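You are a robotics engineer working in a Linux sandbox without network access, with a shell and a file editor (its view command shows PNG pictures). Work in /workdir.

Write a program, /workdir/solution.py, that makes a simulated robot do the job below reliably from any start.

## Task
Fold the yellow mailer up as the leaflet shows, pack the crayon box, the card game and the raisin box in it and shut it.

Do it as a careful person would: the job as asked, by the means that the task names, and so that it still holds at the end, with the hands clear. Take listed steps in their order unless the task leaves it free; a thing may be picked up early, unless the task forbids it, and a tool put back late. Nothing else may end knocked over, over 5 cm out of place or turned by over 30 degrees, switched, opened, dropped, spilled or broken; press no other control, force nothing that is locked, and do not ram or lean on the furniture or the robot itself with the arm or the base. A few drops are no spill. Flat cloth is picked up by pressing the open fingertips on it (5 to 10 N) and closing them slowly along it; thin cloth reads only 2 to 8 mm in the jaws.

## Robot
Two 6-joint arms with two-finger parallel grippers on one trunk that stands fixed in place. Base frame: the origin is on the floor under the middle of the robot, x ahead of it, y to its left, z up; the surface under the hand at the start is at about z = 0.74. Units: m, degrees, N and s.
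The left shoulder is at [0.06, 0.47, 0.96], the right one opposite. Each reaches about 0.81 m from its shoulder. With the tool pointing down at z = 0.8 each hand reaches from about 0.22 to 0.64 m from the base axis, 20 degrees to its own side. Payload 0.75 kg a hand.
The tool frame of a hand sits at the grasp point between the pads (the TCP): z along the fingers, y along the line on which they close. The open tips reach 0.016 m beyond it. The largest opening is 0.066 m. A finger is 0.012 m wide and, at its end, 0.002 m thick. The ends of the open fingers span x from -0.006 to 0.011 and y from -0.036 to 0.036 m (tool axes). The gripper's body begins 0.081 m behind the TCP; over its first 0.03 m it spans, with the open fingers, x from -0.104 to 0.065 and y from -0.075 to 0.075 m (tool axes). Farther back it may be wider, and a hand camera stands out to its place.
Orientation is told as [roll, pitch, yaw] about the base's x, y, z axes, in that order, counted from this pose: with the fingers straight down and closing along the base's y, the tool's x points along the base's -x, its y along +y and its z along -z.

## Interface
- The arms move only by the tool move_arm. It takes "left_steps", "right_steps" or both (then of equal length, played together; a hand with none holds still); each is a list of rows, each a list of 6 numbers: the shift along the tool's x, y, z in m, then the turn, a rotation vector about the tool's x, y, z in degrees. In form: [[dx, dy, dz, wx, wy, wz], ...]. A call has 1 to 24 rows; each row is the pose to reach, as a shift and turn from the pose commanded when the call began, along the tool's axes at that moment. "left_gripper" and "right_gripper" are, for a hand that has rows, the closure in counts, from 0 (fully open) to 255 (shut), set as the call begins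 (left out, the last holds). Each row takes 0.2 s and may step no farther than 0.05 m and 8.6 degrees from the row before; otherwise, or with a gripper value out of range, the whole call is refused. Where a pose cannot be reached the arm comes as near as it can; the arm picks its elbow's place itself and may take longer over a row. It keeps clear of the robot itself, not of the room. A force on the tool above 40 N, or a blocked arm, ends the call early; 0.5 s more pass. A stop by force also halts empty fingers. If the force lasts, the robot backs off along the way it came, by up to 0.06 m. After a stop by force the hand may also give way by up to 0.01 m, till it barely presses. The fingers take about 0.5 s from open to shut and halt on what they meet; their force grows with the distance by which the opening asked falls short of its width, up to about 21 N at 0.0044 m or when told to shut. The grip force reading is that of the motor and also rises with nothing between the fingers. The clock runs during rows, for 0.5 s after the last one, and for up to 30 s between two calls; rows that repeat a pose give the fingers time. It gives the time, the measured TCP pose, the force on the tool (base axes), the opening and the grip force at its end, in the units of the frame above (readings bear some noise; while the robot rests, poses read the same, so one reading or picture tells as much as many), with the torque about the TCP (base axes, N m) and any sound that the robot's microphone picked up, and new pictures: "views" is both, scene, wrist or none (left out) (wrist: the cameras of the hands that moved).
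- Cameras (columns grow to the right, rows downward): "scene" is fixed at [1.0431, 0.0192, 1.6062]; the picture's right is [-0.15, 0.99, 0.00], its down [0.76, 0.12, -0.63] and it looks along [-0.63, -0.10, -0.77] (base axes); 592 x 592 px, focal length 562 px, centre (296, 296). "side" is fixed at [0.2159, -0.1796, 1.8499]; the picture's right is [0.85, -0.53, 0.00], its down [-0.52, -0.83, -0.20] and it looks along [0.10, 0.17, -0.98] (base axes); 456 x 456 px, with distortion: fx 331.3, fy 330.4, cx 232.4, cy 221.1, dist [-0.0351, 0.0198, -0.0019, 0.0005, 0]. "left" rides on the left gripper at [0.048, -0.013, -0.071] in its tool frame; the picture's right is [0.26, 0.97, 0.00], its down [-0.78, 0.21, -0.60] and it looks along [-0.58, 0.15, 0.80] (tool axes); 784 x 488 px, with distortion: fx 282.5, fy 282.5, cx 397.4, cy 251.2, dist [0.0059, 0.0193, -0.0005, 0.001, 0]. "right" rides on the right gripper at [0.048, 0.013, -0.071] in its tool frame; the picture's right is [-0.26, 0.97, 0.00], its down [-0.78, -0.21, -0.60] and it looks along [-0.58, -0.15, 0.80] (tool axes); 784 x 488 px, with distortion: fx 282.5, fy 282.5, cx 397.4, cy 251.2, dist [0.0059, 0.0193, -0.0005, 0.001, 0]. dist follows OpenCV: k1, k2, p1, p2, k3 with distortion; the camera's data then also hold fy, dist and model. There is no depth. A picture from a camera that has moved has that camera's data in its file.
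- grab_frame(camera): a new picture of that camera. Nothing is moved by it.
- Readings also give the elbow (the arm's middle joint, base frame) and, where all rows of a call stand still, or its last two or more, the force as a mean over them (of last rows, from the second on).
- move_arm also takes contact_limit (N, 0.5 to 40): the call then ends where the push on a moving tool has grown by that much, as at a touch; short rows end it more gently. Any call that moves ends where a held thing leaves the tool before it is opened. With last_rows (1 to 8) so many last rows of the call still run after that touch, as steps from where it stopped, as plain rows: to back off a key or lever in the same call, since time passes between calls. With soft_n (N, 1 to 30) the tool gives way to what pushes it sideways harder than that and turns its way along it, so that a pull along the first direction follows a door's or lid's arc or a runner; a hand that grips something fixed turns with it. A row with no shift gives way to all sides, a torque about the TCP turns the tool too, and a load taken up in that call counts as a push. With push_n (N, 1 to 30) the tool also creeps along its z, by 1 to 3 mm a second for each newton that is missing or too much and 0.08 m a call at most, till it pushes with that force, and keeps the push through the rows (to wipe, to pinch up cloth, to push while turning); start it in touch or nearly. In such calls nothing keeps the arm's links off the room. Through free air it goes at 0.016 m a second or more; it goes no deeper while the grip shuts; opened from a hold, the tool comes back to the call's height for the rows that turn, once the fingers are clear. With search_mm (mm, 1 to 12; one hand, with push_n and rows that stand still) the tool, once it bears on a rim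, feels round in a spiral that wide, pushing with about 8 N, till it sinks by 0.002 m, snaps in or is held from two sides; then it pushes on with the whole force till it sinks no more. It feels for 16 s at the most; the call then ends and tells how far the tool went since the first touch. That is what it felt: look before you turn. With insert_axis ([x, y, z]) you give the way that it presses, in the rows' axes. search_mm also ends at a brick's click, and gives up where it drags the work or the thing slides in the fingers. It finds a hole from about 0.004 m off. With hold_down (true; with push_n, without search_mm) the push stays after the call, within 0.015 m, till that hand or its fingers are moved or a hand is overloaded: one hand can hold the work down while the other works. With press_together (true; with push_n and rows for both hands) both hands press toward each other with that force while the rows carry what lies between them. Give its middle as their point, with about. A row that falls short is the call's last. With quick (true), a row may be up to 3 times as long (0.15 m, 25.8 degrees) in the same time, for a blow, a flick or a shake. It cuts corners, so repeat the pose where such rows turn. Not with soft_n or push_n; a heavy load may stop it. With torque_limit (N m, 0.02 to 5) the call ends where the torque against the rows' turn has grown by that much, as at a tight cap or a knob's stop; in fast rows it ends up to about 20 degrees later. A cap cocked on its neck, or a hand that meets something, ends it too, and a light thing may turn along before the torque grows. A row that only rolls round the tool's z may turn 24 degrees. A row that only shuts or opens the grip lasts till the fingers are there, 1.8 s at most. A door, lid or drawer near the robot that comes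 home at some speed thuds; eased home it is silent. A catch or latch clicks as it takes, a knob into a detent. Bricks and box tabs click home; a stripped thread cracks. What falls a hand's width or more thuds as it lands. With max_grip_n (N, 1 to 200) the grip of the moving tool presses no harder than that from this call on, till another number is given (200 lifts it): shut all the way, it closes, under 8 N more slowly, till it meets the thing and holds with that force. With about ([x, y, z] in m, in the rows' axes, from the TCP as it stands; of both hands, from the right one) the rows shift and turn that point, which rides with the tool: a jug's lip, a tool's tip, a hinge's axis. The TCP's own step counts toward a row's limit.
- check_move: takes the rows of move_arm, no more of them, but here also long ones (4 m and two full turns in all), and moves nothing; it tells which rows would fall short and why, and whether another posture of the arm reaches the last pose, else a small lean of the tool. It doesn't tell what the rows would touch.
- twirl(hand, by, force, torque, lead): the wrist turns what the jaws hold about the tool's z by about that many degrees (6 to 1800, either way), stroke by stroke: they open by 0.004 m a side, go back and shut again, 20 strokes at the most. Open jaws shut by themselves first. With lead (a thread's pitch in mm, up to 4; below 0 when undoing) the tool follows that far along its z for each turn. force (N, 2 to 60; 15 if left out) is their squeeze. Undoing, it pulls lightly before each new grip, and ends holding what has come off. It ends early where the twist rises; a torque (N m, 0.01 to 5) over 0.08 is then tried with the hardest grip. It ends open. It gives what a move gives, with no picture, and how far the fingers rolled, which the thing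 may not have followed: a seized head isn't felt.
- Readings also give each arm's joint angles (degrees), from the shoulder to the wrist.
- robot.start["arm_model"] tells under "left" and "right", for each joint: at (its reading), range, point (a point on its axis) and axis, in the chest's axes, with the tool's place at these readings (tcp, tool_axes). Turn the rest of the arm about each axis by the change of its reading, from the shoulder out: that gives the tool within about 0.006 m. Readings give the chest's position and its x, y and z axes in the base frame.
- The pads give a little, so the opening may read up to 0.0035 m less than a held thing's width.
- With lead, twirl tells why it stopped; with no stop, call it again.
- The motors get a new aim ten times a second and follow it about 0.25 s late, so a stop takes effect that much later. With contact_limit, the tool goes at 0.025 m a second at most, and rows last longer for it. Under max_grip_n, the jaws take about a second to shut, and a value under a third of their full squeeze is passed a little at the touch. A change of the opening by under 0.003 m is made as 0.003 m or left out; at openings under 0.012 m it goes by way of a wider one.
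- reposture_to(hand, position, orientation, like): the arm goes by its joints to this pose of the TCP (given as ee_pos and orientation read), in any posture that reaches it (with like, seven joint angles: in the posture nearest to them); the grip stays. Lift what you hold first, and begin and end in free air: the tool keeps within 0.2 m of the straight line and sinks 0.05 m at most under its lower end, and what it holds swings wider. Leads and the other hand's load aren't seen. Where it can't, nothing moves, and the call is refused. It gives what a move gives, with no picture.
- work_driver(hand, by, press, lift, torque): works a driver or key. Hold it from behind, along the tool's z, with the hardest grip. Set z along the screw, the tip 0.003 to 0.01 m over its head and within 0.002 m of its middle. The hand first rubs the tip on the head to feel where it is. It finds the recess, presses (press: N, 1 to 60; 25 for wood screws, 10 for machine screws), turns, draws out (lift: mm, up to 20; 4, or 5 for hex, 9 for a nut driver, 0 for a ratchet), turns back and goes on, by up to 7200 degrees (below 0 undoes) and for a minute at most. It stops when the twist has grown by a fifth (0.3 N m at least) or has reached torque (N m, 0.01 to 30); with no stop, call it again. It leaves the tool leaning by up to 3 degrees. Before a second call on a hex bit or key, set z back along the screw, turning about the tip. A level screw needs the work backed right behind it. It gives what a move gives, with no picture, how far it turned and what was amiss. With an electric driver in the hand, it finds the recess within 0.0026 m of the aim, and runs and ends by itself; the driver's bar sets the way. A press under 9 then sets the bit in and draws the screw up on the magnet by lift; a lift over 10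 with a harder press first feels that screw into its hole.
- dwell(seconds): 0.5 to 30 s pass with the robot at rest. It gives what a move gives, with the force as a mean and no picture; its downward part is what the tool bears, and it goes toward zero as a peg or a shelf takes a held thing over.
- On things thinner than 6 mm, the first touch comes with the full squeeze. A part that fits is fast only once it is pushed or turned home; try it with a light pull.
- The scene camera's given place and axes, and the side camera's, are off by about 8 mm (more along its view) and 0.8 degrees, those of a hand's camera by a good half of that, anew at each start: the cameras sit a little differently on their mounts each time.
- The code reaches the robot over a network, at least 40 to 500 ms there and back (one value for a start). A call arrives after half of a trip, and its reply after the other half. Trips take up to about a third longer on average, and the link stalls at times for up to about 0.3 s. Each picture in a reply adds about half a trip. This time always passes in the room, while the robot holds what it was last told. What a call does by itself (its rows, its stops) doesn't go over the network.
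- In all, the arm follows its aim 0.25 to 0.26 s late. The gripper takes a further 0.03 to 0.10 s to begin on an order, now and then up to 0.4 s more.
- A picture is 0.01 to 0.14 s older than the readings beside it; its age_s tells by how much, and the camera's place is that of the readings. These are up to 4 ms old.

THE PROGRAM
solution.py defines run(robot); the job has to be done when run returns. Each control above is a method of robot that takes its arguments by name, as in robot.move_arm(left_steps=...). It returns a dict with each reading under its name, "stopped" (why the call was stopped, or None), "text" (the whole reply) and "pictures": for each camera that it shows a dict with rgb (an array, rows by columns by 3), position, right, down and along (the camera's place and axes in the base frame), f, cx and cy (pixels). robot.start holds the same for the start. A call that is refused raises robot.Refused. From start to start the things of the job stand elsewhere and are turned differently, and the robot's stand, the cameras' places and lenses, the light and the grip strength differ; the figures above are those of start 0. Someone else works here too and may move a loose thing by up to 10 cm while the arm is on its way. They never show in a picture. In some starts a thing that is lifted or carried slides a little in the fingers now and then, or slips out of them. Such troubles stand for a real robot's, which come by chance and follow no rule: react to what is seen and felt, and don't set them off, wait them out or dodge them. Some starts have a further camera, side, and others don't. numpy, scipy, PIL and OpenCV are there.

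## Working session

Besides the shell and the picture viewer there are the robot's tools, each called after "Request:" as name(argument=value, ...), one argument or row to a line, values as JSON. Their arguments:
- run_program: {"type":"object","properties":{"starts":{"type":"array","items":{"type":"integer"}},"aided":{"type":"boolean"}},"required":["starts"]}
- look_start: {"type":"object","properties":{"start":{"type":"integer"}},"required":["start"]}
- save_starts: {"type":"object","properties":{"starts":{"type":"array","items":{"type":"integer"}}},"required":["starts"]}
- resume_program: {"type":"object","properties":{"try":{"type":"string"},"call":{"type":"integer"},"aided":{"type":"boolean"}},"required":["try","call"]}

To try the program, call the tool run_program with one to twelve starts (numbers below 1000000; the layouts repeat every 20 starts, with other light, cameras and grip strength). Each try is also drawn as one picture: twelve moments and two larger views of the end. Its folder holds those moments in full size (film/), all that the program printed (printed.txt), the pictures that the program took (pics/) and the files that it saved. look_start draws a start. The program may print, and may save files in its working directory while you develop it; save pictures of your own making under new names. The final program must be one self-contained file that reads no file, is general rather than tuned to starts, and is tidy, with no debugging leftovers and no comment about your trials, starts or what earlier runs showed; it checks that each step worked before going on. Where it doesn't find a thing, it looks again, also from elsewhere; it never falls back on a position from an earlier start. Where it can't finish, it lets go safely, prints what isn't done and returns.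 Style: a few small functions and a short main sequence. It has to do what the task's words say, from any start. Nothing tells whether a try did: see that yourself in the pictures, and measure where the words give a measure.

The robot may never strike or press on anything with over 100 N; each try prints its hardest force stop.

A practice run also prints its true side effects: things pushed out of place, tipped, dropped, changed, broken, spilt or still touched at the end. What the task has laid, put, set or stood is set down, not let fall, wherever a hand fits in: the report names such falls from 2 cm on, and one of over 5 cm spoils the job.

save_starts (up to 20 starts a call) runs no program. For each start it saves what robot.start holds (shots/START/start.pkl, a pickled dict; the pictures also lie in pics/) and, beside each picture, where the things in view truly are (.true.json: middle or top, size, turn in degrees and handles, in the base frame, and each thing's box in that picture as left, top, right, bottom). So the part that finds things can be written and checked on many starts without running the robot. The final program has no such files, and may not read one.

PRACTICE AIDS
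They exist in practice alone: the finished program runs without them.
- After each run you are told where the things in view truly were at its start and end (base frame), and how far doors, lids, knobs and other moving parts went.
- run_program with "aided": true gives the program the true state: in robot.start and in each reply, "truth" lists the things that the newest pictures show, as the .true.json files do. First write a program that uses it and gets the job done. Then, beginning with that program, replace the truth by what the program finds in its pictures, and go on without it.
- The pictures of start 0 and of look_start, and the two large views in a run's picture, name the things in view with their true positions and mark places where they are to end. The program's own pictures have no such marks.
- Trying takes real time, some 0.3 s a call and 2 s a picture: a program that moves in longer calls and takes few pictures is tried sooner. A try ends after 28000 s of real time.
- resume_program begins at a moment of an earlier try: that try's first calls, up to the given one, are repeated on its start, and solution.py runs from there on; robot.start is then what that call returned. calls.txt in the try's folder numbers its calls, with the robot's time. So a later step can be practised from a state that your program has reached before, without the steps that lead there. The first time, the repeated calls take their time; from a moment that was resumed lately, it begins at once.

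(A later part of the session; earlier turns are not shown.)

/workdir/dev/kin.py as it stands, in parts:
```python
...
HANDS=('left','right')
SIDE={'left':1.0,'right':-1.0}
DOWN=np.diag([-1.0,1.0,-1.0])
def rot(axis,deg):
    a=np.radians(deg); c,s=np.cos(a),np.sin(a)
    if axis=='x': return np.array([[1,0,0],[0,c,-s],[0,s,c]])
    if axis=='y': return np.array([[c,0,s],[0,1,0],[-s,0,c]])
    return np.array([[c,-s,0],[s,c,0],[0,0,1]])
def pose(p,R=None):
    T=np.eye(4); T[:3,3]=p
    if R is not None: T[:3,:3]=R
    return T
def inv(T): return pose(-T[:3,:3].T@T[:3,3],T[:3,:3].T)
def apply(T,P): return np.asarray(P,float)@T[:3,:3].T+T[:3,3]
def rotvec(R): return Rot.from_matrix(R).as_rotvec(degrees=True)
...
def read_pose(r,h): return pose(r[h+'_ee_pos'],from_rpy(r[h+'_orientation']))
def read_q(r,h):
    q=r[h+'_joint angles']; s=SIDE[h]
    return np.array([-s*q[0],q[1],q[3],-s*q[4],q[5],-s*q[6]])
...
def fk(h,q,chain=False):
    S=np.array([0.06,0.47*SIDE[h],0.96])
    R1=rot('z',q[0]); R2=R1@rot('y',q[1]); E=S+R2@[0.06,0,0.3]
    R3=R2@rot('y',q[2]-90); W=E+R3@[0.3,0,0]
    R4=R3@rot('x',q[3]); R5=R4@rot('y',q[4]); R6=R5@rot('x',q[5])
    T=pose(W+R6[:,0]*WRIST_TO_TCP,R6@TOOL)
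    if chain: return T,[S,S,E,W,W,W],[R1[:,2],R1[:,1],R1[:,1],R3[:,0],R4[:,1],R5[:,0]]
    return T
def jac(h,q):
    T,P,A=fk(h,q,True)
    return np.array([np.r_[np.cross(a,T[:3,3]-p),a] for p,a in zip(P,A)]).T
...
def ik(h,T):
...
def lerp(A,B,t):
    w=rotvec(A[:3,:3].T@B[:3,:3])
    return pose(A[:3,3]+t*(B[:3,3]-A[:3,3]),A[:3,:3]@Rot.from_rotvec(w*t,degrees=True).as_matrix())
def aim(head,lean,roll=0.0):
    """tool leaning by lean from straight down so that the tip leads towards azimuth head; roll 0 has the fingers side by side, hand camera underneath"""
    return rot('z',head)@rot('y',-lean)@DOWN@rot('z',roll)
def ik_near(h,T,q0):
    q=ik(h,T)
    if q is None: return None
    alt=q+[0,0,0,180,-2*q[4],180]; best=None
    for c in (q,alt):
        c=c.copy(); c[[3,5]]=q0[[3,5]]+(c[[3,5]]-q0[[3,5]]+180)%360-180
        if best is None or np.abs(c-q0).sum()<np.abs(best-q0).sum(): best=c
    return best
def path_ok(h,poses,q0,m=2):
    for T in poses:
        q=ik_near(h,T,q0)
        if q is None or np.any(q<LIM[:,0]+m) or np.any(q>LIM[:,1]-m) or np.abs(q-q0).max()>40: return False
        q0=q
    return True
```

```bash
cd /workdir/dev && cat >> kin.py <<'E'
PLAY=np.array([0.12,0.83,0.45,0.33,0.28,0.35])
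SAG=np.array([0,0.24,-0.22,1.3,0.6,9.0])
def sag(h,q):
    T,P,A=fk(h,q,True); S,E,W=P[0],P[2],P[3]; G=W+T[:3,2]*0.08
    loads=[((S+E)/2,7.8,2),((E+W)/2,5.9,4),(G,8.8,6),(G-T[:3,0]*0.06,1.5,6)]
    return SAG*np.array([sum(np.cross(p-P[j],[0,0,-w])@A[j] for p,w,n in loads if j<n) for j in range(6)])
def tip_at(p,R,off=(0,0,0.016)): return pose(np.asarray(p)-R@np.asarray(off),R)
def counts(w): return int(np.clip(round(255*(1-w/0.066)),0,255))
E
cat > bot.py <<'E'
class Bot:
    def __init__(s,robot,resume=None):
        s.robot=robot; s.r=robot.start; s.log=[]; s.n=0
        s.cmd={h:pose(np.array(s.r[h+'_ee_pos'])+[0,0,0.003],DOWN) for h in HANDS}
        s.want={h:s.at(h) for h in HANDS}
        s.bias={h:np.array([0,-0.75,0.5,-0.2*SIDE[h],0.55,0.2*SIDE[h]]) for h in HANDS}
        s.dirn={h:np.zeros(6) for h in HANDS}
        s.grip={h:0 for h in HANDS}; s.mem={}
        if resume:
            L=pickle.load(open('/workdir/runs/%s/log.pkl'%resume[0],'rb'))
            e=[x for x in L if x['n']==resume[1]][-1]
            for k in s.KEEP: setattr(s,k,e[k])
            s.r={**e['r'],**s.r}
    KEEP=('n','cmd','want','bias','dirn','grip','mem')
    def call(s,name,**kw):
        r=getattr(s.robot,name)(**kw); s.n+=1
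        if 'left_ee_pos' in r: s.r=r
        return r
    def note(s,r,tag=''):
        import copy
        s.log.append(dict(copy.deepcopy({k:getattr(s,k) for k in s.KEEP}),tag=tag,r={k:v for k,v in r.items() if k!='text'}))
    def save(s):
        pickle.dump(s.log,open('log.pkl','wb'))
    def at(s,h): return read_pose(s.r,h)
    def q(s,h):
        q=read_q(s.r,h); p=ik_near(h,s.at(h),q)
        return q if p is None or np.abs(p-q).max()>1.5 else p
    def move(s,left=None,right=None,grip=None,step=0.03,turn=5.5,hold=0,tag='',free=False,**kw):
        ways={h:(w if isinstance(w,list) else [w]) for h,w in (('left',left),('right',right)) if w is not None}
        still=[h for h in (grip or {}) if h not in ways]
        for h in still: ways[h]=[s.want[h]]
        N=max(len(w) for w in ways.values())
        path={h:[] for h in ways}; prev={h:s.want[h] for h in ways}
        for i in range(N):
            nxt={h:w[min(i,len(w)-1)] for h,w in ways.items()}
            n=max(1,int(np.ceil(max(max(np.linalg.norm(nxt[h][:3,3]-prev[h][:3,3])/step,np.linalg.norm(rotvec(prev[h][:3,:3].T@nxt[h][:3,:3]))/turn) for h in ways))))
            for h in ways: path[h]+=[lerp(prev[h],nxt[h],(k+1)/n) for k in range(n)]
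            prev=nxt
        rows={}; dirs={}; q0={}
        for h in ways:
            path[h]+=[prev[h]]*hold
            if h in still: rows[h]=[s.cmd[h]]*len(path[h]); dirs[h]=[s.dirn[h]]*len(path[h]); continue
            q=q0[h]=s.q(h); d=s.dirn[h]; rows[h]=[]; dirs[h]=[]
            if not path_ok(h,path[h],q): raise RuntimeError('no path %s %s %s from %s'%(h,path[h][-1][:3,3],ik(h,path[h][-1]),q))
            if not free: q=ik_near(h,s.want[h],q)
            for T in path[h]:
                qn=ik_near(h,T,q); d=np.clip(d+(qn-q)/0.08,-1,1); q=qn
                rows[h].append(fk(h,q-s.bias[h]-sag(h,q)+PLAY*d)); dirs[h].append(d)
        todo=[]; last={h:s.cmd[h] for h in ways}
        for k in range(len(path[h])):
            n=max(1,int(np.ceil(max(max(np.linalg.norm(rows[h][k][:3,3]-last[h][:3,3])/.049,np.linalg.norm(rotvec(last[h][:3,:3].T@rows[h][k][:3,:3]))/8.5) for h in ways))))
            todo+=[({h:lerp(last[h],rows[h][k],(j+1)/n) for h in ways},k) for j in range(n)]
            last=todo[-1][0]
        views=kw.pop('views',None)
        for i in range(0,len(todo),24):
            a=dict(kw); part=todo[i:i+24]
            for h in ways:
                D=[inv(s.cmd[h])@T[h] for T,k in part]
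                a[h+'_steps']=[[float(x) for x in np.r_[d[:3,3],rotvec(d[:3,:3])]] for d in D]
                if i==0 and grip and h in grip: a[h+'_gripper']=s.grip[h]=counts(grip[h])
            if views and i+24>=len(todo): a['views']=views
            r=s.call('move_arm',**a); T,k=part[-1]
            for h in ways: s.cmd[h]=T[h]; s.want[h]=path[h][k]; s.dirn[h]=dirs[h][k]
            if 'short' in r['text'] or 'commanded' in r['text'] or r['stopped']: print('TEXT',s.n,r['stopped'],[l for l in r['text'].split('\n') if 'short' in l])
            if r['stopped']:
                for h in ways: s.cmd[h]=s.want[h]=s.at(h)
            elif free and i+24>=len(todo):
                for h in q0:
                    q=s.q(h); e=q-ik_near(h,s.want[h],q)
                    s.bias[h]=s.bias[h]+0.6*np.clip(e,-1,1)*(np.abs(s.dirn[h])>.99)
            s.note(r,tag)
            if r['stopped']: break
        return r
    def grab(s,cam,tag=''):
        r=s.call('grab_frame',camera=cam); s.note({**s.r,**r},tag); return r
    def show(s,h,tag=''):
        T=s.at(h); e=(T[:3,3]-s.want[h][:3,3])*1e3
        print(s.n,tag,h[0],'at',(T[:3,3]*1e3).round(1),'err',e.round(1),rotvec(T[:3,:3]@s.want[h][:3,:3].T).round(1),'F',s.r[h+'_contact_force'],'w',s.r[h+'_width'])
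def truth(r):
    return {x['name'].replace('yellow mailer ',''):x for x in (r.get('truth') or [])}
def angles(r):
    T=truth(r); m=T.get('yellow mailer',{})
    ab=lambda n:''.join(w[0] for w in n.split()).upper() if n not in('lid',) else 'LID'
    return ' '.join('%s=%.0f'%(ab(n),t['now']) for n,t in sorted(T.items()) if 'now' in t and abs(t['now'])>0.5)+' | %s %s t%s'%(m.get('centre'),m.get('yaw'),m.get('tilt'))
def mailer_frame(r):
    m=truth(r)['yellow mailer']
    return pose([m['centre'][0],m['centre'][1],0.74],rot('z',m['yaw']))
E
cat > e2.py <<'E'
def run(robot):
    b=Bot(robot)
    try:
        M=mailer_frame(robot.start); yaw=truth(robot.start)['yellow mailer']['yaw']
        P=lambda u,v,w: apply(M,np.array([u,v,w])*1e-3)
        RL=aim(yaw+20,35,0); RR=aim(yaw+180-20,45,90); RR=aim(yaw+180,45,90)
        W=0.03; off=(0,-W/2 if RR[2,1]>0 else W/2,0.016)
        print(ik('right',tip_at(P(160,85,2),RR,off)),ik('left',tip_at(P(0,85,2),RL)))
        b.move(left=tip_at(P(0,85,80),RL),right=tip_at(P(165,85,80),RR,off),grip={'left':0,'right':W},free=True); b.show('left'); b.show('right')
        b.move(left=tip_at(P(0,85,20),RL),right=tip_at(P(165,85,20),RR,off),free=True,step=.015); b.show('left'); b.show('right')
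        for z in (10,5,0,-5):
            b.move(left=tip_at(P(0,85,z),RL),right=tip_at(P(165,85,z+2),RR,off),step=.004); b.show('left',z); b.show('right',z)
        b.grab('right')
        for u in (150,145,140,135):
            b.move(right=tip_at(P(u,85,-2),RR,off),step=.004,views='wrist'); b.show('right',u); print(angles(b.r))
        for u,z in ((135,3),(135,8),(132,15),(125,25),(115,35)):
            b.move(right=tip_at(P(u,85,z),RR,off),step=.004,views='wrist'); b.show('right',(u,z)); print(angles(b.r))
    finally: b.save()
E
./mk e2.py
```

```text
(no output)
```

Request:
run_program(
  starts=[5],
  aided=true,
)

```text
start 5: the program ran to its end; ended at 20 s after 16 calls; force stops 0; side effects: parcel back is still touched; parcel right back ear is still touched; picture: runs/006_start5/film.png
truly, at the start (base frame, m): yellow mailer middle [0.306, 0.016, 0.741], turned -91.0 degrees; crayon box middle [0.295, 0.349, 0.748], turned 131.0 degrees; yellow mailer inside top [0.31, 0.016, 0.743], turned -91.0 degrees; card game middle [0.327, -0.329, 0.749], turned 75.0 degrees; raisin box middle [0.545, -0.326, 0.749], turned -33.0 degrees; yellow mailer right inner wall middle [0.301, -0.186, 0.741], turned to 0.0 degrees (shut 90.0, open 0.0); yellow mailer right back ear middle [0.391, -0.106, 0.741], turned to 0.0 degrees (shut 90.0, open 0.0); yellow mailer right lid wing middle [0.48, -0.099, 0.741], turned to 0.0 degrees (shut 90.0, open 0.0); yellow mailer left outer wall middle [0.308, 0.147, 0.741], turned to -0.0 degrees (shut 90.0, open 0.0); yellow mailer left front ear middle [0.22, 0.137, 0.741], turned to -0.0 degrees (shut 90.0, open 0.0); yellow mailer right wall top middle [0.302, -0.151, 0.741], turned to 0.0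 degrees (shut 90.0, open 0.0); yellow mailer left wall top middle [0.309, 0.183, 0.741], turned to 0.0 degrees (shut 90.0, open 0.0); yellow mailer front wall middle [0.217, 0.017, 0.741], turned to 0.0 degrees (shut 90.0, open 0.0); yellow mailer left inner wall middle [0.31, 0.218, 0.741], turned to 0.0 degrees (shut 90.0, open 0.0); yellow mailer right outer wall middle [0.303, -0.115, 0.741], turned to -0.0 degrees (shut 90.0, open 0.0); yellow mailer left back ear middle [0.396, 0.134, 0.741], turned to 0.0 degrees (shut 90.0, open 0.0)
truly, at the end (base frame, m): yellow mailer middle [0.313, 0.011, 0.742], turned -90.0 degrees; crayon box middle [0.295, 0.349, 0.748], turned 131.0 degrees; yellow mailer inside top [0.317, 0.011, 0.743], turned -90.0 degrees; card game middle [0.327, -0.329, 0.749], turned 75.0 degrees; raisin box middle [0.545, -0.326, 0.749], turned -33.0 degrees; yellow mailer back wall middle [0.403, 0.012, 0.741], turned to -0.0 degrees (shut 90.0, open 0.0); yellow mailer right back ear middle [0.402, -0.097, 0.762], turned to 56.5 degrees (shut 90.0, open 0.0); yellow mailer lid middle [0.49, 0.013, 0.742], turned to 0.0 degrees (shut 90.0, open 0.0); yellow mailer right lid wing middle [0.491, -0.098, 0.742], turned to 0.1 degrees (shut 90.0, open 0.0); yellow mailer left back ear middle [0.4, 0.132, 0.742], turned to 0.0 degrees (shut 90.0, open 0.0); yellow mailer right outer wall middle [0.314, -0.12, 0.742], turned to 0.0 degrees (shut 90.0, open 0.0); yellow mailer right wall top middle [0.315, -0.155, 0.742], turned to 0.0 degrees (shut 90.0, open 0.0); yellow mailer left lid wing middle [0.489, 0.124, 0.742], turned to 0.1 degrees (shut 90.0, open 0.0); yellow mailer right inner wall middle [0.315, -0.191, 0.742], turned to 0.0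 degrees (shut 90.0, open 0.0); yellow mailer left outer wall middle [0.312, 0.142, 0.742], turned to 0.0 degrees (shut 90.0, open 0.0); yellow mailer front wall middle [0.225, 0.011, 0.742], turned to 0.0 degrees (shut 90.0, open 0.0)
truly, parts that move: yellow mailer right inner wall turns from 90 (shut) to 0 (open) degrees: 0 at the start, 0 to 0 on the way, 0 at the end; yellow mailer right back ear turns from 90 (shut) to 0 (open) degrees: 0 at the start, 0 to 56.5 on the way, 56.5 at the end; yellow mailer right lid wing turns from 90 (shut) to 0 (open) degrees: 0 at the start, 0 to 0.1 on the way, 0.1 at the end; yellow mailer left outer wall turns from 90 (shut) to 0 (open) degrees: -0 at the start, -0 to -0 on the way, 0 at the end; yellow mailer left front ear turns from 90 (shut) to 0 (open) degrees: -0 at the start, -0 to -0 on the way, -0 at the end; yellow mailer right wall top turns from 90 (shut) to 0 (open) degrees: 0 at the start, 0 to 0 on the way, 0 at the end; yellow mailer left wall top turns from 90 (shut) to 0 (open) degrees: 0 at the start, 0 to 0 on the way, 0 at the end; yellow mailer front wall turns from 90 (shut) to 0 (open) degrees: 0 at the start, 0 to 0 on the way, 0 at the end
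4 -46.0329] [-49.3439  42.1793  95.9328 -54.6647  15.0385  71.7346]
1  l at [389.  25. 835.] err [1.  1.8 1.9] [ 0.1 -0.5 -0.1] F [-4.5, 5.6, 2.5] w 0.0
1  r at [ 387.3 -152.6  840.7] err [-0.8 -1.4 -1.2] [-0.8 -0.1  0.1] F [2.3, 0.3, 3.0] w 0.0301
2  l at [389.   24.7 775.1] err [1.  1.5 2. ] [ 0.3 -0.2  0.3] F [-4.4, 4.3, 4.4] w 0.0
2  r at [ 388.6 -152.3  783.5] err [ 0.5 -1.1  1.6] [-0.3 -0.2  0.2] F [-4.4, -3.3, 4.3] w 0.0301
3 10 l at [386.6  22.2 764.6] err [-1.4 -1.   1.5] [-0.3  0.1  0.1] F [-3.3, 4.2, 4.3] w 0.0
3 10 r at [ 389.4 -151.1  774.8] err [1.3 0.1 0.9] [ 0.2 -0.4 -0.1] F [-5.7, -2.9, 3.5] w 0.0301
4 5 l at [387.3  21.7 761.5] err [-0.7 -1.5  3.4] [-0.5 -0.1  0.1] F [-4.5, 5.2, 6.6] w 0.0
4 5 r at [ 388.9 -151.5  769.6] err [ 0.8 -0.3  0.7] [ 0.1 -0.2 -0.1] F [-4.7, -3.2, 3.1] w 0.0301
5 0 l at [388.7  19.6 761.1] err [ 0.7 -3.6  8. ] [-1.  -0.4  0.2] F [-5.2, 6.7, 11.6] w 0.0
5 0 r at [ 388.5 -151.7  764.5] err [ 0.4 -0.5  0.6] [ 0.1 -0.1 -0.1] F [-5.3, -3.5, 3.6] w 0.0301
6 -5 l at [390.6  17.7 760.9] err [ 2.6 -5.5 12.8] [-1.1 -0.7  0.2] F [-5.5, 7.7, 15.6] w 0.0
6 -5 r at [ 388.6 -151.7  761.7] err [ 0.5 -0.5  2.8] [ 0.2 -0.1 -0.1] F [-10.8, -8.0, 14.0] w 0.0294
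8 150 r at [ 394.9 -143.2  761.8] err [ 6.5 -7.   1.9] [ 0.2 -0.  -1.4] F [-6.1, -8.2, 8.3] w 0.0299
 | [0.31, 0.011, 0.742] -91.0 t0
9 145 r at [ 397.1 -139.5  762.1] err [ 8.7 -8.3  2.2] [ 0.2 -0.1 -1.7] F [-4.6, -8.3, 7.7] w 0.0301
 | [0.31, 0.011, 0.742] -91.0 t0
10 140 r at [ 401.6 -138.7  762. ] err [ 13.1 -12.5   2.1] [ 0.1 -0.1 -2.4] F [-7.7, -12.4, 9.8] w 0.0302
 | [0.31, 0.011, 0.742] -91.0 t0
11 135 r at [ 404.4 -137.8  762. ] err [ 15.8 -16.6   2.1] [-0.  -0.2 -2.8] F [-5.7, -13.5, 10.7] w 0.0302
 | [0.311, 0.011, 0.742] -90.0 t0
12 (135, 3) r at [ 401.5 -137.6  762.8] err [ 12.9 -16.4  -2.1] [-0.5 -0.2 -2.2] F [8.2, -4.1, -7.4] w 0.0307
 | [0.311, 0.011, 0.742] -90.0 t0
13 (135, 8) r at [ 400.3 -137.1  767.8] err [ 11.7 -15.9  -2.1] [-0.7 -0.1 -2.1] F [5.1, -3.2, -5.7] w 0.0306
RBE=4 | [0.311, 0.011, 0.742] -90.0 t0
14 (132, 15) r at [ 401.  -136.3  772.1] err [ 12.3 -18.1  -4.8] [-1.   0.  -2.1] F [0.6, -10.6, -4.4] w 0.0309
RBE=9 | [0.311, 0.011, 0.742] -90.0 t0
15 (125, 25) r at [ 403.9 -130.4  785.9] err [ 15.1 -19.2  -1. ] [-0.6 -0.3 -2.6] F [-3.0, -14.5, -1.4] w 0.0307
RBE=26 | [0.313, 0.011, 0.742] -90.0 t0
16 (115, 35) r at [ 404.7 -112.   806.3] err [ 15.7 -10.8   9.4] [ 0.5 -1.  -2.2] F [-1.8, -7.8, 3.5] w 0.0298
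RBE=56 | [0.313, 0.011, 0.742] -90.0 t0
```

```bash
cd /workdir/dev && cat > e2.py <<'E'
def run(robot):
    b=Bot(robot,('006_start5',16))
    try:
        M=pose([0.313,0.011,0.74],rot('z',-90)); yaw=-90
        P=lambda u,v,w: apply(M,np.array([u,v,w])*1e-3)
        W=0.03
        def at(a,r=35,lean=45):
            RR=aim(yaw+180,lean,90); off=(0,-W/2 if aim(yaw+180,45,90)[2,1]>0 else W/2,0.016)
            return tip_at(P(95+r*np.cos(np.radians(a)),88,1.5+r*np.sin(np.radians(a))),RR,off)
        def rep(t):
            b.grab('scene'); print(t,angles(b.log[-1]['r'])); b.show('right')
        for a in (55,70,90,110,130,150):
            b.move(right=[at(x) for x in np.linspace(40,a,6)],step=.01); rep(('push',a))
            b.move(right=[at(x) for x in np.linspace(a,20,6)],step=.01); rep(('rel',a))
        b.call('dwell',seconds=20); rep('wait')
    finally: b.save()
E
./mk e2.py; cd ..; python3 -c "
from PIL import Image
import glob
fs=['runs/006_start5/pics/%03d_right.png'%i for i in (7,11,14,16)]
W=Image.new('RGB',(1568,976))
for i,f in enumerate(fs): W.paste(Image.open(f),((i%2)*784,(i//2)*488))
W.save('v/a.png')"
```

```text
Traceback (most recent call last):
  File "<string>", line 6, in <module>
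    for i,f in enumerate(fs): W.paste(Image.open(f),((i%2)*784,(i//2)*488))
                                      ~~~~~~~~~~^^^
FileNotFoundError: [Errno 2] No such file or directory: 'runs/006_start5/pics/007_right.png'
```

Request:
resume_program(
  try="006_start5",
  call=16,
  aided=true,
)

```text
start 5: the program ran to its end; ended at 71 s after 26 calls; force stops 0; side effects: parcel back is still touched; parcel right back ear is still touched; picture: runs/007_start5/film.png
truly, at the start (base frame, m): yellow mailer middle [0.306, 0.016, 0.741], turned -91.0 degrees; crayon box middle [0.295, 0.349, 0.748], turned 131.0 degrees; yellow mailer inside top [0.31, 0.016, 0.743], turned -91.0 degrees; card game middle [0.327, -0.329, 0.749], turned 75.0 degrees; raisin box middle [0.545, -0.326, 0.749], turned -33.0 degrees; yellow mailer right inner wall middle [0.301, -0.186, 0.741], turned to 0.0 degrees (shut 90.0, open 0.0); yellow mailer right back ear middle [0.391, -0.106, 0.741], turned to 0.0 degrees (shut 90.0, open 0.0); yellow mailer right lid wing middle [0.48, -0.099, 0.741], turned to 0.0 degrees (shut 90.0, open 0.0); yellow mailer left outer wall middle [0.308, 0.147, 0.741], turned to -0.0 degrees (shut 90.0, open 0.0); yellow mailer left front ear middle [0.22, 0.137, 0.741], turned to -0.0 degrees (shut 90.0, open 0.0); yellow mailer right wall top middle [0.302, -0.151, 0.741], turned to 0.0 degrees (shut 90.0, open 0.0); yellow mailer left wall top middle [0.309, 0.183, 0.741], turned to 0.0 degrees (shut 90.0, open 0.0); yellow mailer front wall middle [0.217, 0.017, 0.741], turned to 0.0 degrees (shut 90.0, open 0.0); yellow mailer left inner wall middle [0.31, 0.218, 0.741], turned to 0.0 degrees (shut 90.0, open 0.0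); yellow mailer right outer wall middle [0.303, -0.115, 0.741], turned to -0.0 degrees (shut 90.0, open 0.0); yellow mailer left back ear middle [0.396, 0.134, 0.741], turned to 0.0 degrees (shut 90.0, open 0.0)
truly, at the end (base frame, m): yellow mailer middle [0.318, 0.011, 0.742], turned -87.0 degrees; crayon box middle [0.295, 0.349, 0.748], turned 131.0 degrees; yellow mailer inside top [0.322, 0.011, 0.743], turned -87.0 degrees; card game middle [0.327, -0.329, 0.749], turned 75.0 degrees; raisin box middle [0.545, -0.326, 0.749], turned -33.0 degrees; yellow mailer back wall middle [0.407, 0.015, 0.741], turned to -0.0 degrees (shut 90.0, open 0.0); yellow mailer right back ear middle [0.411, -0.104, 0.749], turned to 17.5 degrees (shut 90.0, open 0.0); yellow mailer right outer wall middle [0.324, -0.12, 0.742], turned to 0.0 degrees (shut 90.0, open 0.0); yellow mailer lid middle [0.494, 0.019, 0.742], turned to 0.0 degrees (shut 90.0, open 0.0); yellow mailer right wall top middle [0.325, -0.155, 0.742], turned to -0.0 degrees (shut 90.0, open 0.0); yellow mailer right lid wing middle [0.499, -0.092, 0.742], turned to 0.1 degrees (shut 90.0, open 0.0); yellow mailer left back ear middle [0.4, 0.135, 0.742], turned to 0.0 degrees (shut 90.0, open 0.0); yellow mailer right inner wall middle [0.327, -0.191, 0.742], turned to -0.0 degrees (shut 90.0, open 0.0); yellow mailer left lid wing middle [0.489, 0.13, 0.742], turned to 0.1 degrees (shut 90.0, open 0.0); yellow mailer left outer wall middle [0.312, 0.142, 0.742], turned to 0.0 degrees (shut 90.0, open 0.0); yellow mailer right front ear middle [0.236, -0.113, 0.742], turned to 0.0 degrees (shut 90.0, open 0.0)
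truly, parts that move: yellow mailer right inner wall turns from 90 (shut) to 0 (open) degrees: 0 at the start, 0 to 0 on the way, -0 at the end; yellow mailer right back ear turns from 90 (shut) to 0 (open) degrees: 0 at the start, 0 to 60.9 on the way, 17.5 at the end; yellow mailer right lid wing turns from 90 (shut) to 0 (open) degrees: 0 at the start, 0 to 0.1 on the way, 0.1 at the end; yellow mailer left outer wall turns from 90 (shut) to 0 (open) degrees: -0 at the start, -0 to -0 on the way, 0 at the end; yellow mailer left front ear turns from 90 (shut) to 0 (open) degrees: -0 at the start, -0 to -0 on the way, -0 at the end; yellow mailer right wall top turns from 90 (shut) to 0 (open) degrees: 0 at the start, 0 to 0 on the way, -0 at the end; yellow mailer left wall top turns from 90 (shut) to 0 (open) degrees: 0 at the start, 0 to 0 on the way, 0 at the end; yellow mailer front wall turns from 90 (shut) to 0 (open) degrees: 0 at the start, 0 to 0 on the way, -0 at the end
('push', 55) RBE=45 | [0.317, 0.012, 0.742] -88.0 t0
18  r at [ 412.8 -116.8  800. ] err [ 11.8 -12.    7.9] [ 0.4 -0.5 -1.3] F [-5.3, -12.4, 7.2] w 0.0301
('rel', 55) RBE=16 | [0.317, 0.012, 0.742] -88.0 t0
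20  r at [ 413.7 -130.3  778.2] err [ 12.7 -12.7   2.8] [ 0.4 -0.6 -1.7] F [4.5, -4.0, 3.9] w 0.0304
('push', 70) RBE=61 | [0.318, 0.011, 0.742] -87.0 t0
22  r at [ 412.4 -104.6  808.3] err [11.4 -7.9 12. ] [ 1.  -0.5 -1.4] F [-3.5, -8.5, 6.9] w 0.0294
('rel', 70) RBE=17 | [0.318, 0.011, 0.742] -87.0 t0
24  r at [ 409.1 -125.7  777.1] err [ 8.1 -8.1  1.7] [ 0.3 -0.3 -1.2] F [2.0, -0.9, 2.2] w 0.0301
('push', 90) RBE=22 | [0.318, 0.011, 0.742] -87.0 t0
26  r at [400.1 -86.4 798.5] err [-0.9 -1.7  0.1] [0.  0.2 0. ] F [-6.4, -5.2, 3.4] w 0.0301
('rel', 90) RBE=17 | [0.318, 0.011, 0.742] -87.0 t0
28  r at [ 400.8 -118.4  776.8] err [-0.2 -0.8  1.4] [ 0.6 -0.2  0.1] F [2.3, 1.1, 2.7] w 0.0299
('push', 110) RBE=22 | [0.318, 0.011, 0.742] -87.0 t0
30  r at [399.  -74.6 796. ] err [-2.  -1.9 -0.3] [ 0.1 -0.3  0.1] F [-5.5, -4.3, 4.1] w 0.0301
('rel', 110) RBE=16 | [0.318, 0.011, 0.742] -87.0 t0
32  r at [ 400.4 -118.8  776.4] err [-0.6 -1.2  1. ] [0.5 0.1 0.1] F [1.5, 1.3, 3.5] w 0.0301
('push', 130) RBE=22 | [0.318, 0.011, 0.742] -87.0 t0
34  r at [400.2 -63.8 790.4] err [-0.8 -1.6  0.2] [ 0.   0.2 -0.2] F [-6.3, -5.3, 3.9] w 0.0301
('rel', 130) RBE=18 | [0.318, 0.011, 0.742] -87.0 t0
36  r at [ 401.1 -117.4  776.7] err [0.1 0.2 1.3] [0.4 0.1 0.2] F [1.0, 1.6, 3.3] w 0.0299
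('push', 150) RBE=22 | [0.318, 0.011, 0.742] -87.0 t0
38  r at [400.3 -55.9 781.8] err [-0.7 -1.5  0.9] [ 0.2  0.1 -0.3] F [-5.5, -5.3, 4.1] w 0.0301
('rel', 150) RBE=18 | [0.318, 0.011, 0.742] -87.0 t0
40  r at [ 401.4 -117.3  776.9] err [0.4 0.3 1.5] [ 0.3  0.1 -0.2] F [1.6, 1.6, 2.9] w 0.0301
wait RBE=18 | [0.318, 0.011, 0.742] -87.0 t0
42  r at [ 401.2 -117.5  776.7] err [0.2 0.1 1.3] [ 0.3  0.1 -0.2] F [1.3, 1.5, 3.2] w 0.0299
```

View /workdir/v/a.png

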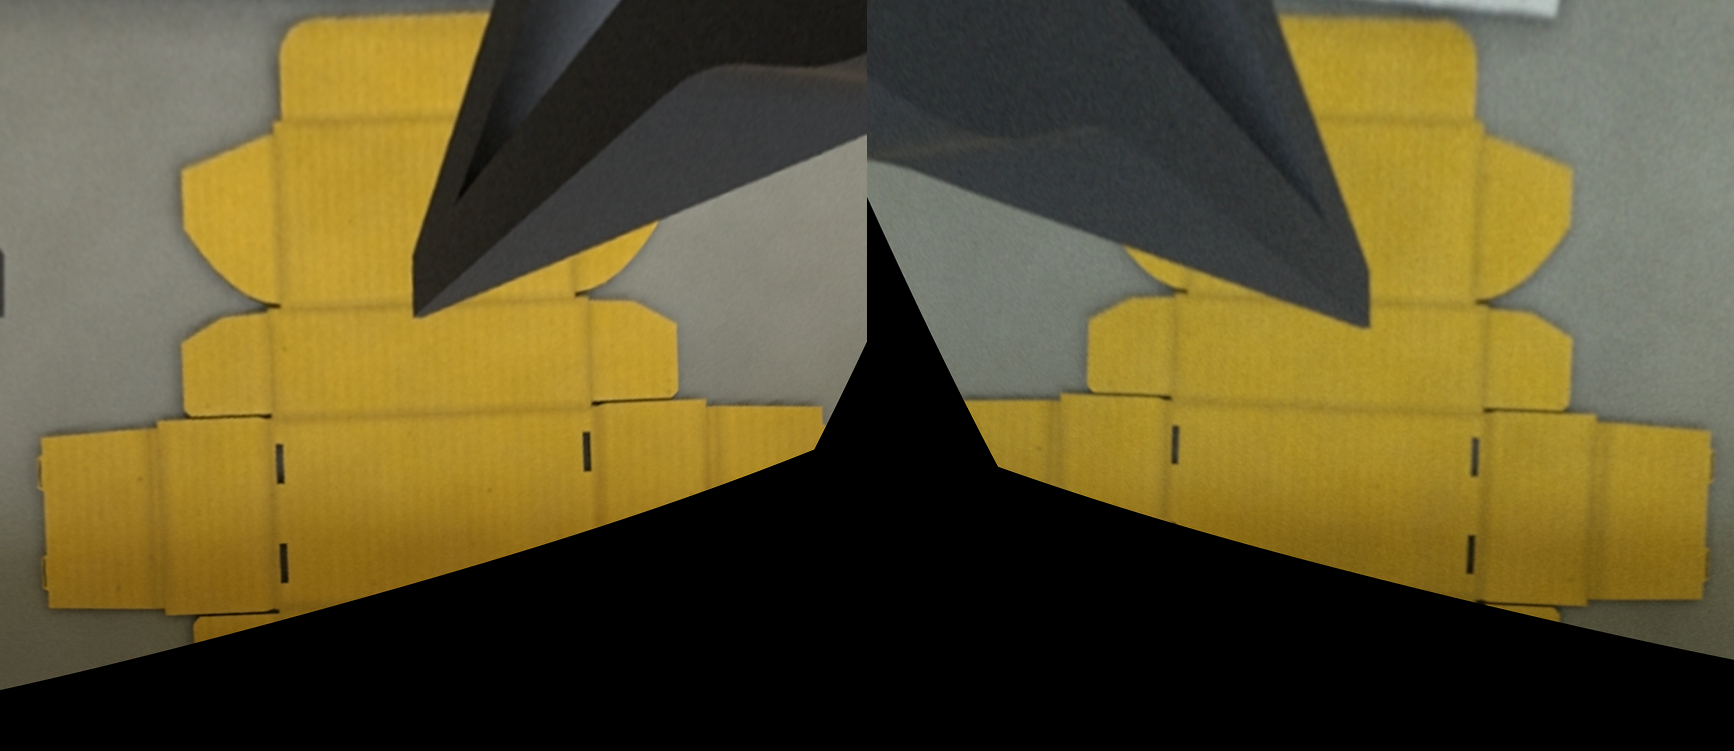

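```bash
cd /workdir && cat > dev/mont <<'E'
#!/usr/bin/env python3
# mont cols scale files...
import sys
from PIL import Image, ImageDraw
c=int(sys.argv[1]); k=float(sys.argv[2]); fs=sys.argv[3:]
ims=[Image.open(f).convert('RGB') for f in fs]; ims=[i.resize((int(i.width*k),int(i.height*k)),Image.LANCZOS) for i in ims]
w=max(i.width for i in ims); h=max(i.height for i in ims)
W=Image.new('RGB',(w*c,h*((len(ims)+c-1)//c)))
for n,(i,f) in enumerate(zip(ims,fs)):
    ImageDraw.Draw(i).text((3,3),f.split('/')[-1],fill=(255,0,0)); W.paste(i,((n%c)*w,(n//c)*h))
W.save('/workdir/v/a.png')
E
chmod +x dev/mont; ls runs/006_start5/pics/*right.png; dev/mont 2 0.8 $(ls runs/006_start5/pics/*right.png | sed -n '2p;6p;9p;11p')
cd dev; cat > e2.py <<'E'
def run(robot):
    b=Bot(robot,('006_start5',16))
    try:
        M=pose([0.313,0.011,0.74],rot('z',-90)); yaw=-90
        P=lambda u,v,w: apply(M,np.array([u,v,w])*1e-3)
        W=0.03
        def tp(u,w,lean=45):
            RR=aim(yaw+180,lean,90); off=(0,-W/2 if aim(yaw+180,45,90)[2,1]>0 else W/2,0.016)
            return tip_at(P(u,88,w),RR,off)
        def at(a,r=32): return tp(95+r*np.cos(np.radians(a)),1.5+r*np.sin(np.radians(a)))
        def rep(t):
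            b.grab('scene'); print(t,angles(b.log[-1]['r'])); b.show('right')
        b.move(right=[tp(160,45),tp(165,4)],step=.01); rep('off')
        b.move(right=[tp(128,4)],step=.01); rep('under')
        for a in (60,90,110,130,150):
            b.move(right=[at(x) for x in np.linspace(10,a,8)],step=.01); rep(('push',a))
            b.move(right=[at(x) for x in np.linspace(a,10,8)],step=.01); rep(('rel',a))
        b.call('dwell',seconds=20); rep('wait')
    finally: b.save()
E
./mk e2.py
```

```text
runs/006_start5/pics/000_right.png
runs/006_start5/pics/008_right.png
runs/006_start5/pics/009_right.png
runs/006_start5/pics/011_right.png
runs/006_start5/pics/012_right.png
runs/006_start5/pics/013_right.png
runs/006_start5/pics/014_right.png
runs/006_start5/pics/015_right.png
runs/006_start5/pics/017_right.png
runs/006_start5/pics/018_right.png
runs/006_start5/pics/019_right.png
```

Request:
resume_program(
  try="006_start5",
  call=16,
  aided=true,
)

```text
start 5: the program ran to its end; ended at 72 s after 26 calls; force stops 0; side effects: parcel back is still touched; parcel right back ear is still touched; picture: runs/008_start5/film.png
truly, at the start (base frame, m): yellow mailer middle [0.306, 0.016, 0.741], turned -91.0 degrees; crayon box middle [0.295, 0.349, 0.748], turned 131.0 degrees; yellow mailer inside top [0.31, 0.016, 0.743], turned -91.0 degrees; card game middle [0.327, -0.329, 0.749], turned 75.0 degrees; raisin box middle [0.545, -0.326, 0.749], turned -33.0 degrees; yellow mailer right inner wall middle [0.301, -0.186, 0.741], turned to 0.0 degrees (shut 90.0, open 0.0); yellow mailer right back ear middle [0.391, -0.106, 0.741], turned to 0.0 degrees (shut 90.0, open 0.0); yellow mailer right lid wing middle [0.48, -0.099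, 0.741], turned to 0.0 degrees (shut 90.0, open 0.0); yellow mailer left outer wall middle [0.308, 0.147, 0.741], turned to -0.0 degrees (shut 90.0, open 0.0); yellow mailer left front ear middle [0.22, 0.137, 0.741], turned to -0.0 degrees (shut 90.0, open 0.0); yellow mailer right wall top middle [0.302, -0.151, 0.741], turned to 0.0 degrees (shut 90.0, open 0.0); yellow mailer left wall top middle [0.309, 0.183, 0.741], turned to 0.0 degrees (shut 90.0, open 0.0); yellow mailer front wall middle [0.217, 0.017, 0.741], turned to 0.0 degrees (shut 90.0, open 0.0); yellow mailer left inner wall middle [0.31, 0.218, 0.741], turned to 0.0 degrees (shut 90.0, open 0.0); yellow mailer right outer wall middle [0.303, -0.115, 0.741], turned to -0.0 degrees (shut 90.0, open 0.0); yellow mailer left back ear middle [0.396, 0.134, 0.741], turned to 0.0 degrees (shut 90.0, open 0.0)
truly, at the end (base frame, m): yellow mailer middle [0.314, 0.011, 0.742], turned -90.0 degrees; crayon box middle [0.295, 0.349, 0.748], turned 131.0 degrees; yellow mailer inside top [0.318, 0.011, 0.743], turned -90.0 degrees; card game middle [0.327, -0.329, 0.749], turned 75.0 degrees; raisin box middle [0.545, -0.326, 0.749], turned -33.0 degrees; yellow mailer right back ear middle [0.402, -0.096, 0.763], turned to 58.4 degrees (shut 90.0, open 0.0); yellow mailer back wall middle [0.403, 0.012, 0.741], turned to -0.0 degrees (shut 90.0, open 0.0); yellow mailer right lid wing middle [0.491, -0.099, 0.742], turned to 0.1 degrees (shut 90.0, open 0.0); yellow mailer right outer wall middle [0.315, -0.12, 0.742], turned to 0.0 degrees (shut 90.0, open 0.0); yellow mailer lid middle [0.49, 0.012, 0.741], turned to 0.0 degrees (shut 90.0, open 0.0); yellow mailer right wall top middle [0.315, -0.156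, 0.742], turned to -0.0 degrees (shut 90.0, open 0.0); yellow mailer left back ear middle [0.4, 0.132, 0.742], turned to 0.0 degrees (shut 90.0, open 0.0); yellow mailer right inner wall middle [0.315, -0.191, 0.742], turned to -0.0 degrees (shut 90.0, open 0.0); yellow mailer left lid wing middle [0.489, 0.123, 0.742], turned to 0.1 degrees (shut 90.0, open 0.0); yellow mailer left outer wall middle [0.313, 0.142, 0.742], turned to 0.0 degrees (shut 90.0, open 0.0); yellow mailer front wall middle [0.225, 0.01, 0.742], turned to -0.0 degrees (shut 90.0, open 0.0)
truly, parts that move: yellow mailer right inner wall turns from 90 (shut) to 0 (open) degrees: 0 at the start, 0 to 0 on the way, -0 at the end; yellow mailer right back ear turns from 90 (shut) to 0 (open) degrees: 0 at the start, 0 to 145.9 on the way, 58.4 at the end; yellow mailer right lid wing turns from 90 (shut) to 0 (open) degrees: 0 at the start, 0 to 0.1 on the way, 0.1 at the end; yellow mailer left outer wall turns from 90 (shut) to 0 (open) degrees: -0 at the start, -0 to -0 on the way, 0 at the end; yellow mailer left front ear turns from 90 (shut) to 0 (open) degrees: -0 at the start, -0 to -0 on the way, -0 at the end; yellow mailer right wall top turns from 90 (shut) to 0 (open) degrees: 0 at the start, 0 to 0 on the way, -0 at the end; yellow mailer left wall top turns from 90 (shut) to 0 (open) degrees: 0 at the start, 0 to 0 on the way, 0 at the end; yellow mailer front wall turns from 90 (shut) to 0 (open) degrees: 0 at the start, 0 to 0 on the way, -0 at the end
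off RBE=25 | [0.313, 0.011, 0.742] -90.0 t0
18  r at [ 401.6 -154.1  768. ] err [0.6 0.6 2.1] [ 0.2 -0.  -0.2] F [-5.1, -2.6, 4.1] w 0.0301
under RBE=25 | [0.313, 0.011, 0.742] -90.0 t0
20  r at [ 400.3 -118.1  766.5] err [-0.7 -0.4  0.6] [ 0.2  0.4 -0.2] F [-5.2, -3.6, 3.5] w 0.0301
('push', 60) RBE=57 | [0.313, 0.011, 0.742] -90.0 t0
22  r at [ 401.7 -104.8  789.9] err [ 0.7 -4.1 -1.2] [-0.1  0.1 -0.2] F [-0.1, -2.1, -6.3] w 0.0302
('rel', 60) RBE=28 | [0.313, 0.011, 0.742] -90.0 t0
24  r at [ 400.6 -117.2  769.6] err [-0.4 -1.   0.6] [ 0.1 -0.1 -0.1] F [0.5, 1.1, 2.2] w 0.0301
('push', 90) RBE=83 | [0.313, 0.011, 0.742] -90.0 t0
26  r at [402.1 -89.9 794.6] err [ 1.1 -5.2 -0.8] [-0.1  0.   0. ] F [-5.5, -6.1, 3.5] w 0.0301
('rel', 90) RBE=41 | [0.313, 0.011, 0.742] -90.0 t0
28  r at [ 400.8 -116.8  770. ] err [-0.2 -0.6  1. ] [ 0.3 -0.1  0.2] F [1.9, 0.5, 2.8] w 0.0301
('push', 110) RBE=104 | [0.313, 0.011, 0.742] -90.0 t0
30  r at [401.9 -78.5 793.3] err [ 0.9 -4.7 -0.2] [ 0.   0.  -0.5] F [-5.8, -6.3, 2.5] w 0.0301
('rel', 110) RBE=52 | [0.313, 0.011, 0.742] -90.0 t0
32  r at [ 400.2 -117.9  770. ] err [-0.8 -1.7  1. ] [ 0.3 -0.1 -0.1] F [1.3, 0.9, 3.2] w 0.0301
('push', 130) RBE=124 | [0.313, 0.011, 0.742] -90.0 t0
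34  r at [402.9 -68.1 788.4] err [ 1.9 -4.   0.5] [-0.1  0.  -0.4] F [-6.1, -6.4, 4.9] w 0.0301
('rel', 130) RBE=60 | [0.313, 0.011, 0.742] -90.0 t0
36  r at [ 400.2 -117.   770.9] err [-0.8 -0.8  1.9] [ 0.4 -0.2  0.1] F [1.7, 0.5, 2.9] w 0.0301
('push', 150) RBE=146 | [0.314, 0.011, 0.742] -90.0 t0
38  r at [402.4 -59.1 781.2] err [ 1.4 -2.1  1.8] [ 0.3  0.1 -0.1] F [-5.4, -6.2, 4.3] w 0.0301
('rel', 150) RBE=58 | [0.314, 0.011, 0.742] -90.0 t0
40  r at [ 400.9 -117.1  769.2] err [-0.1 -0.9  0.2] [0.3 0.1 0.1] F [1.2, 1.3, 3.5] w 0.0301
wait RBE=58 | [0.314, 0.011, 0.742] -90.0 t0
42  r at [ 400.9 -117.1  769.1] err [-0.1 -0.9  0.1] [0.3 0.1 0.1] F [1.1, 0.9, 3.1] w 0.0301
```

View /workdir/v/a.png

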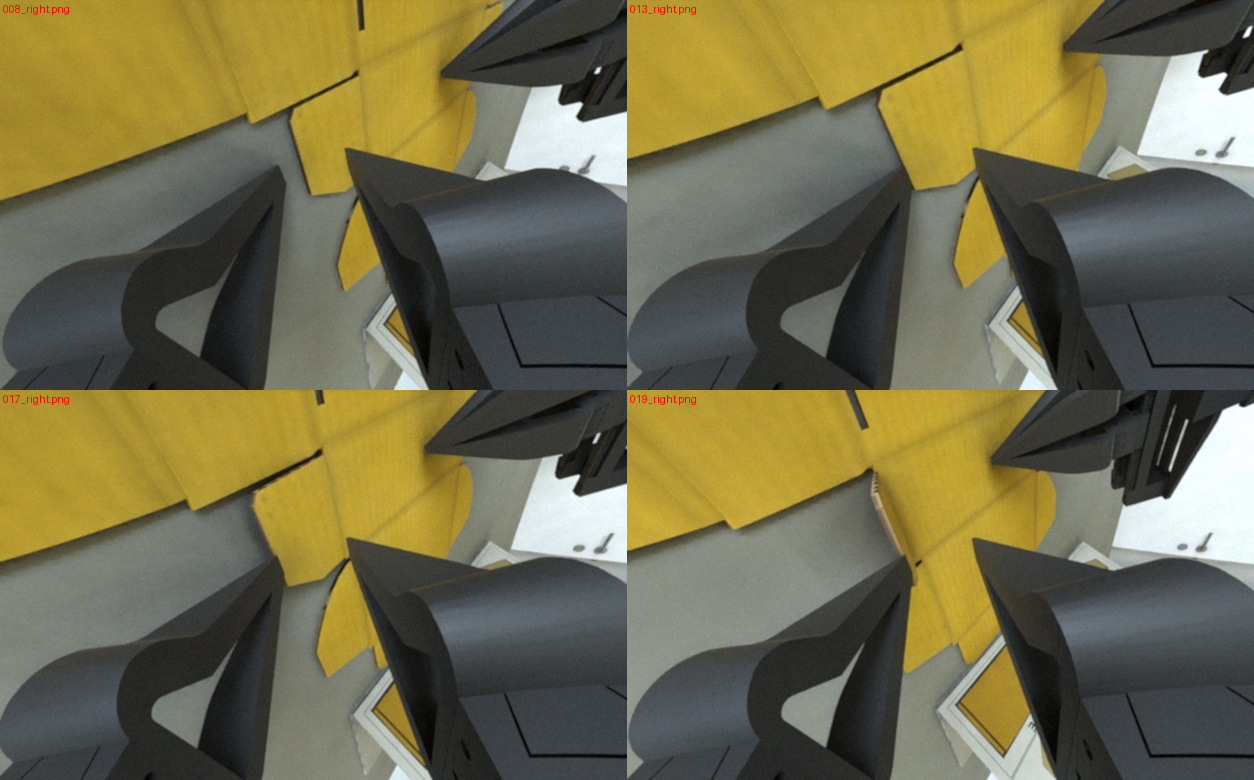

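```bash
cd /workdir/dev && cat > t.py <<'E'
exec(open('kin.py').read())
for runs in (['005_start8'],['005_start12'],['006_start5','007_start5','008_start5']):
  L=sum((pickle.load(open(f'../runs/{run}/log.pkl','rb')) for run in runs),[])
  for h in HANDS:
    X=[];Y=[];S=[]
    for e in L:
        r=e['r']; q=read_q(r,h); qc=ik_near(h,e['cmd'][h],q)
        X.append(np.radians(q-qc)); Y.append(jac(h,q).T@np.r_[r[h+'_contact_force'],r[h+'_wrist_torque']]); S.append(np.radians(sag(h,q)))
    X=np.array(X);Y=np.array(Y);S=np.array(S); out=[]
    for j in range(6):
        A=np.c_[X[:,j],S[:,j],np.ones(len(X))]; c=np.linalg.lstsq(A,Y[:,j],rcond=None)[0]
        out.append('k=%.0f s=%.0f c=%.2f r=%.2f'%(*c,(Y[:,j]-A@c).std()))
    print(runs[0],h,' | '.join(out))
E
python3 t.py
```

```text
005_start8 left k=18 s=0 c=-0.04 r=0.53 | k=23 s=6 c=-0.01 r=0.71 | k=209 s=-91 c=-0.94 r=1.12 | k=-3 s=11 c=-0.04 r=0.19 | k=-62 s=7 c=0.51 r=1.18 | k=-1 s=-1 c=0.00 r=0.04
005_start8 right k=2 s=0 c=-0.21 r=0.66 | k=-1 s=17 c=-0.16 r=0.77 | k=193 s=-193 c=-1.46 r=1.45 | k=-7 s=15 c=0.03 r=0.18 | k=-127 s=132 c=0.72 r=1.54 | k=-3 s=1 c=-0.01 r=0.04
005_start12 left k=47 s=0 c=0.05 r=0.57 | k=22 s=-7 c=0.29 r=0.74 | k=225 s=-269 c=-2.74 r=1.16 | k=-2 s=14 c=-0.02 r=0.18 | k=-55 s=-18 c=0.35 r=1.27 | k=-1 s=1 c=0.01 r=0.04
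005_start12 right k=7 s=0 c=-0.21 r=0.66 | k=-3 s=24 c=-0.39 r=0.80 | k=180 s=-207 c=-1.54 r=1.86 | k=-5 s=11 c=0.05 r=0.21 | k=-60 s=81 c=0.57 r=1.78 | k=-1 s=1 c=-0.00 r=0.04
006_start5 left k=68 s=0 c=-0.26 r=0.29 | k=373 s=821 c=-27.15 r=0.31 | k=220 s=-1321 c=-18.11 r=0.27 | k=-2 s=567 c=-1.76 r=0.05 | k=119 s=199 c=-1.29 r=0.14 | k=0 s=-171 c=0.06 r=0.02
006_start5 right k=70 s=0 c=0.36 r=0.60 | k=126 s=131 c=-4.82 r=0.76 | k=189 s=127 c=1.21 r=0.65 | k=5 s=-168 c=-1.08 r=0.45 | k=94 s=-19 c=-0.17 r=0.63 | k=0 s=91 c=-0.95 r=0.05
```

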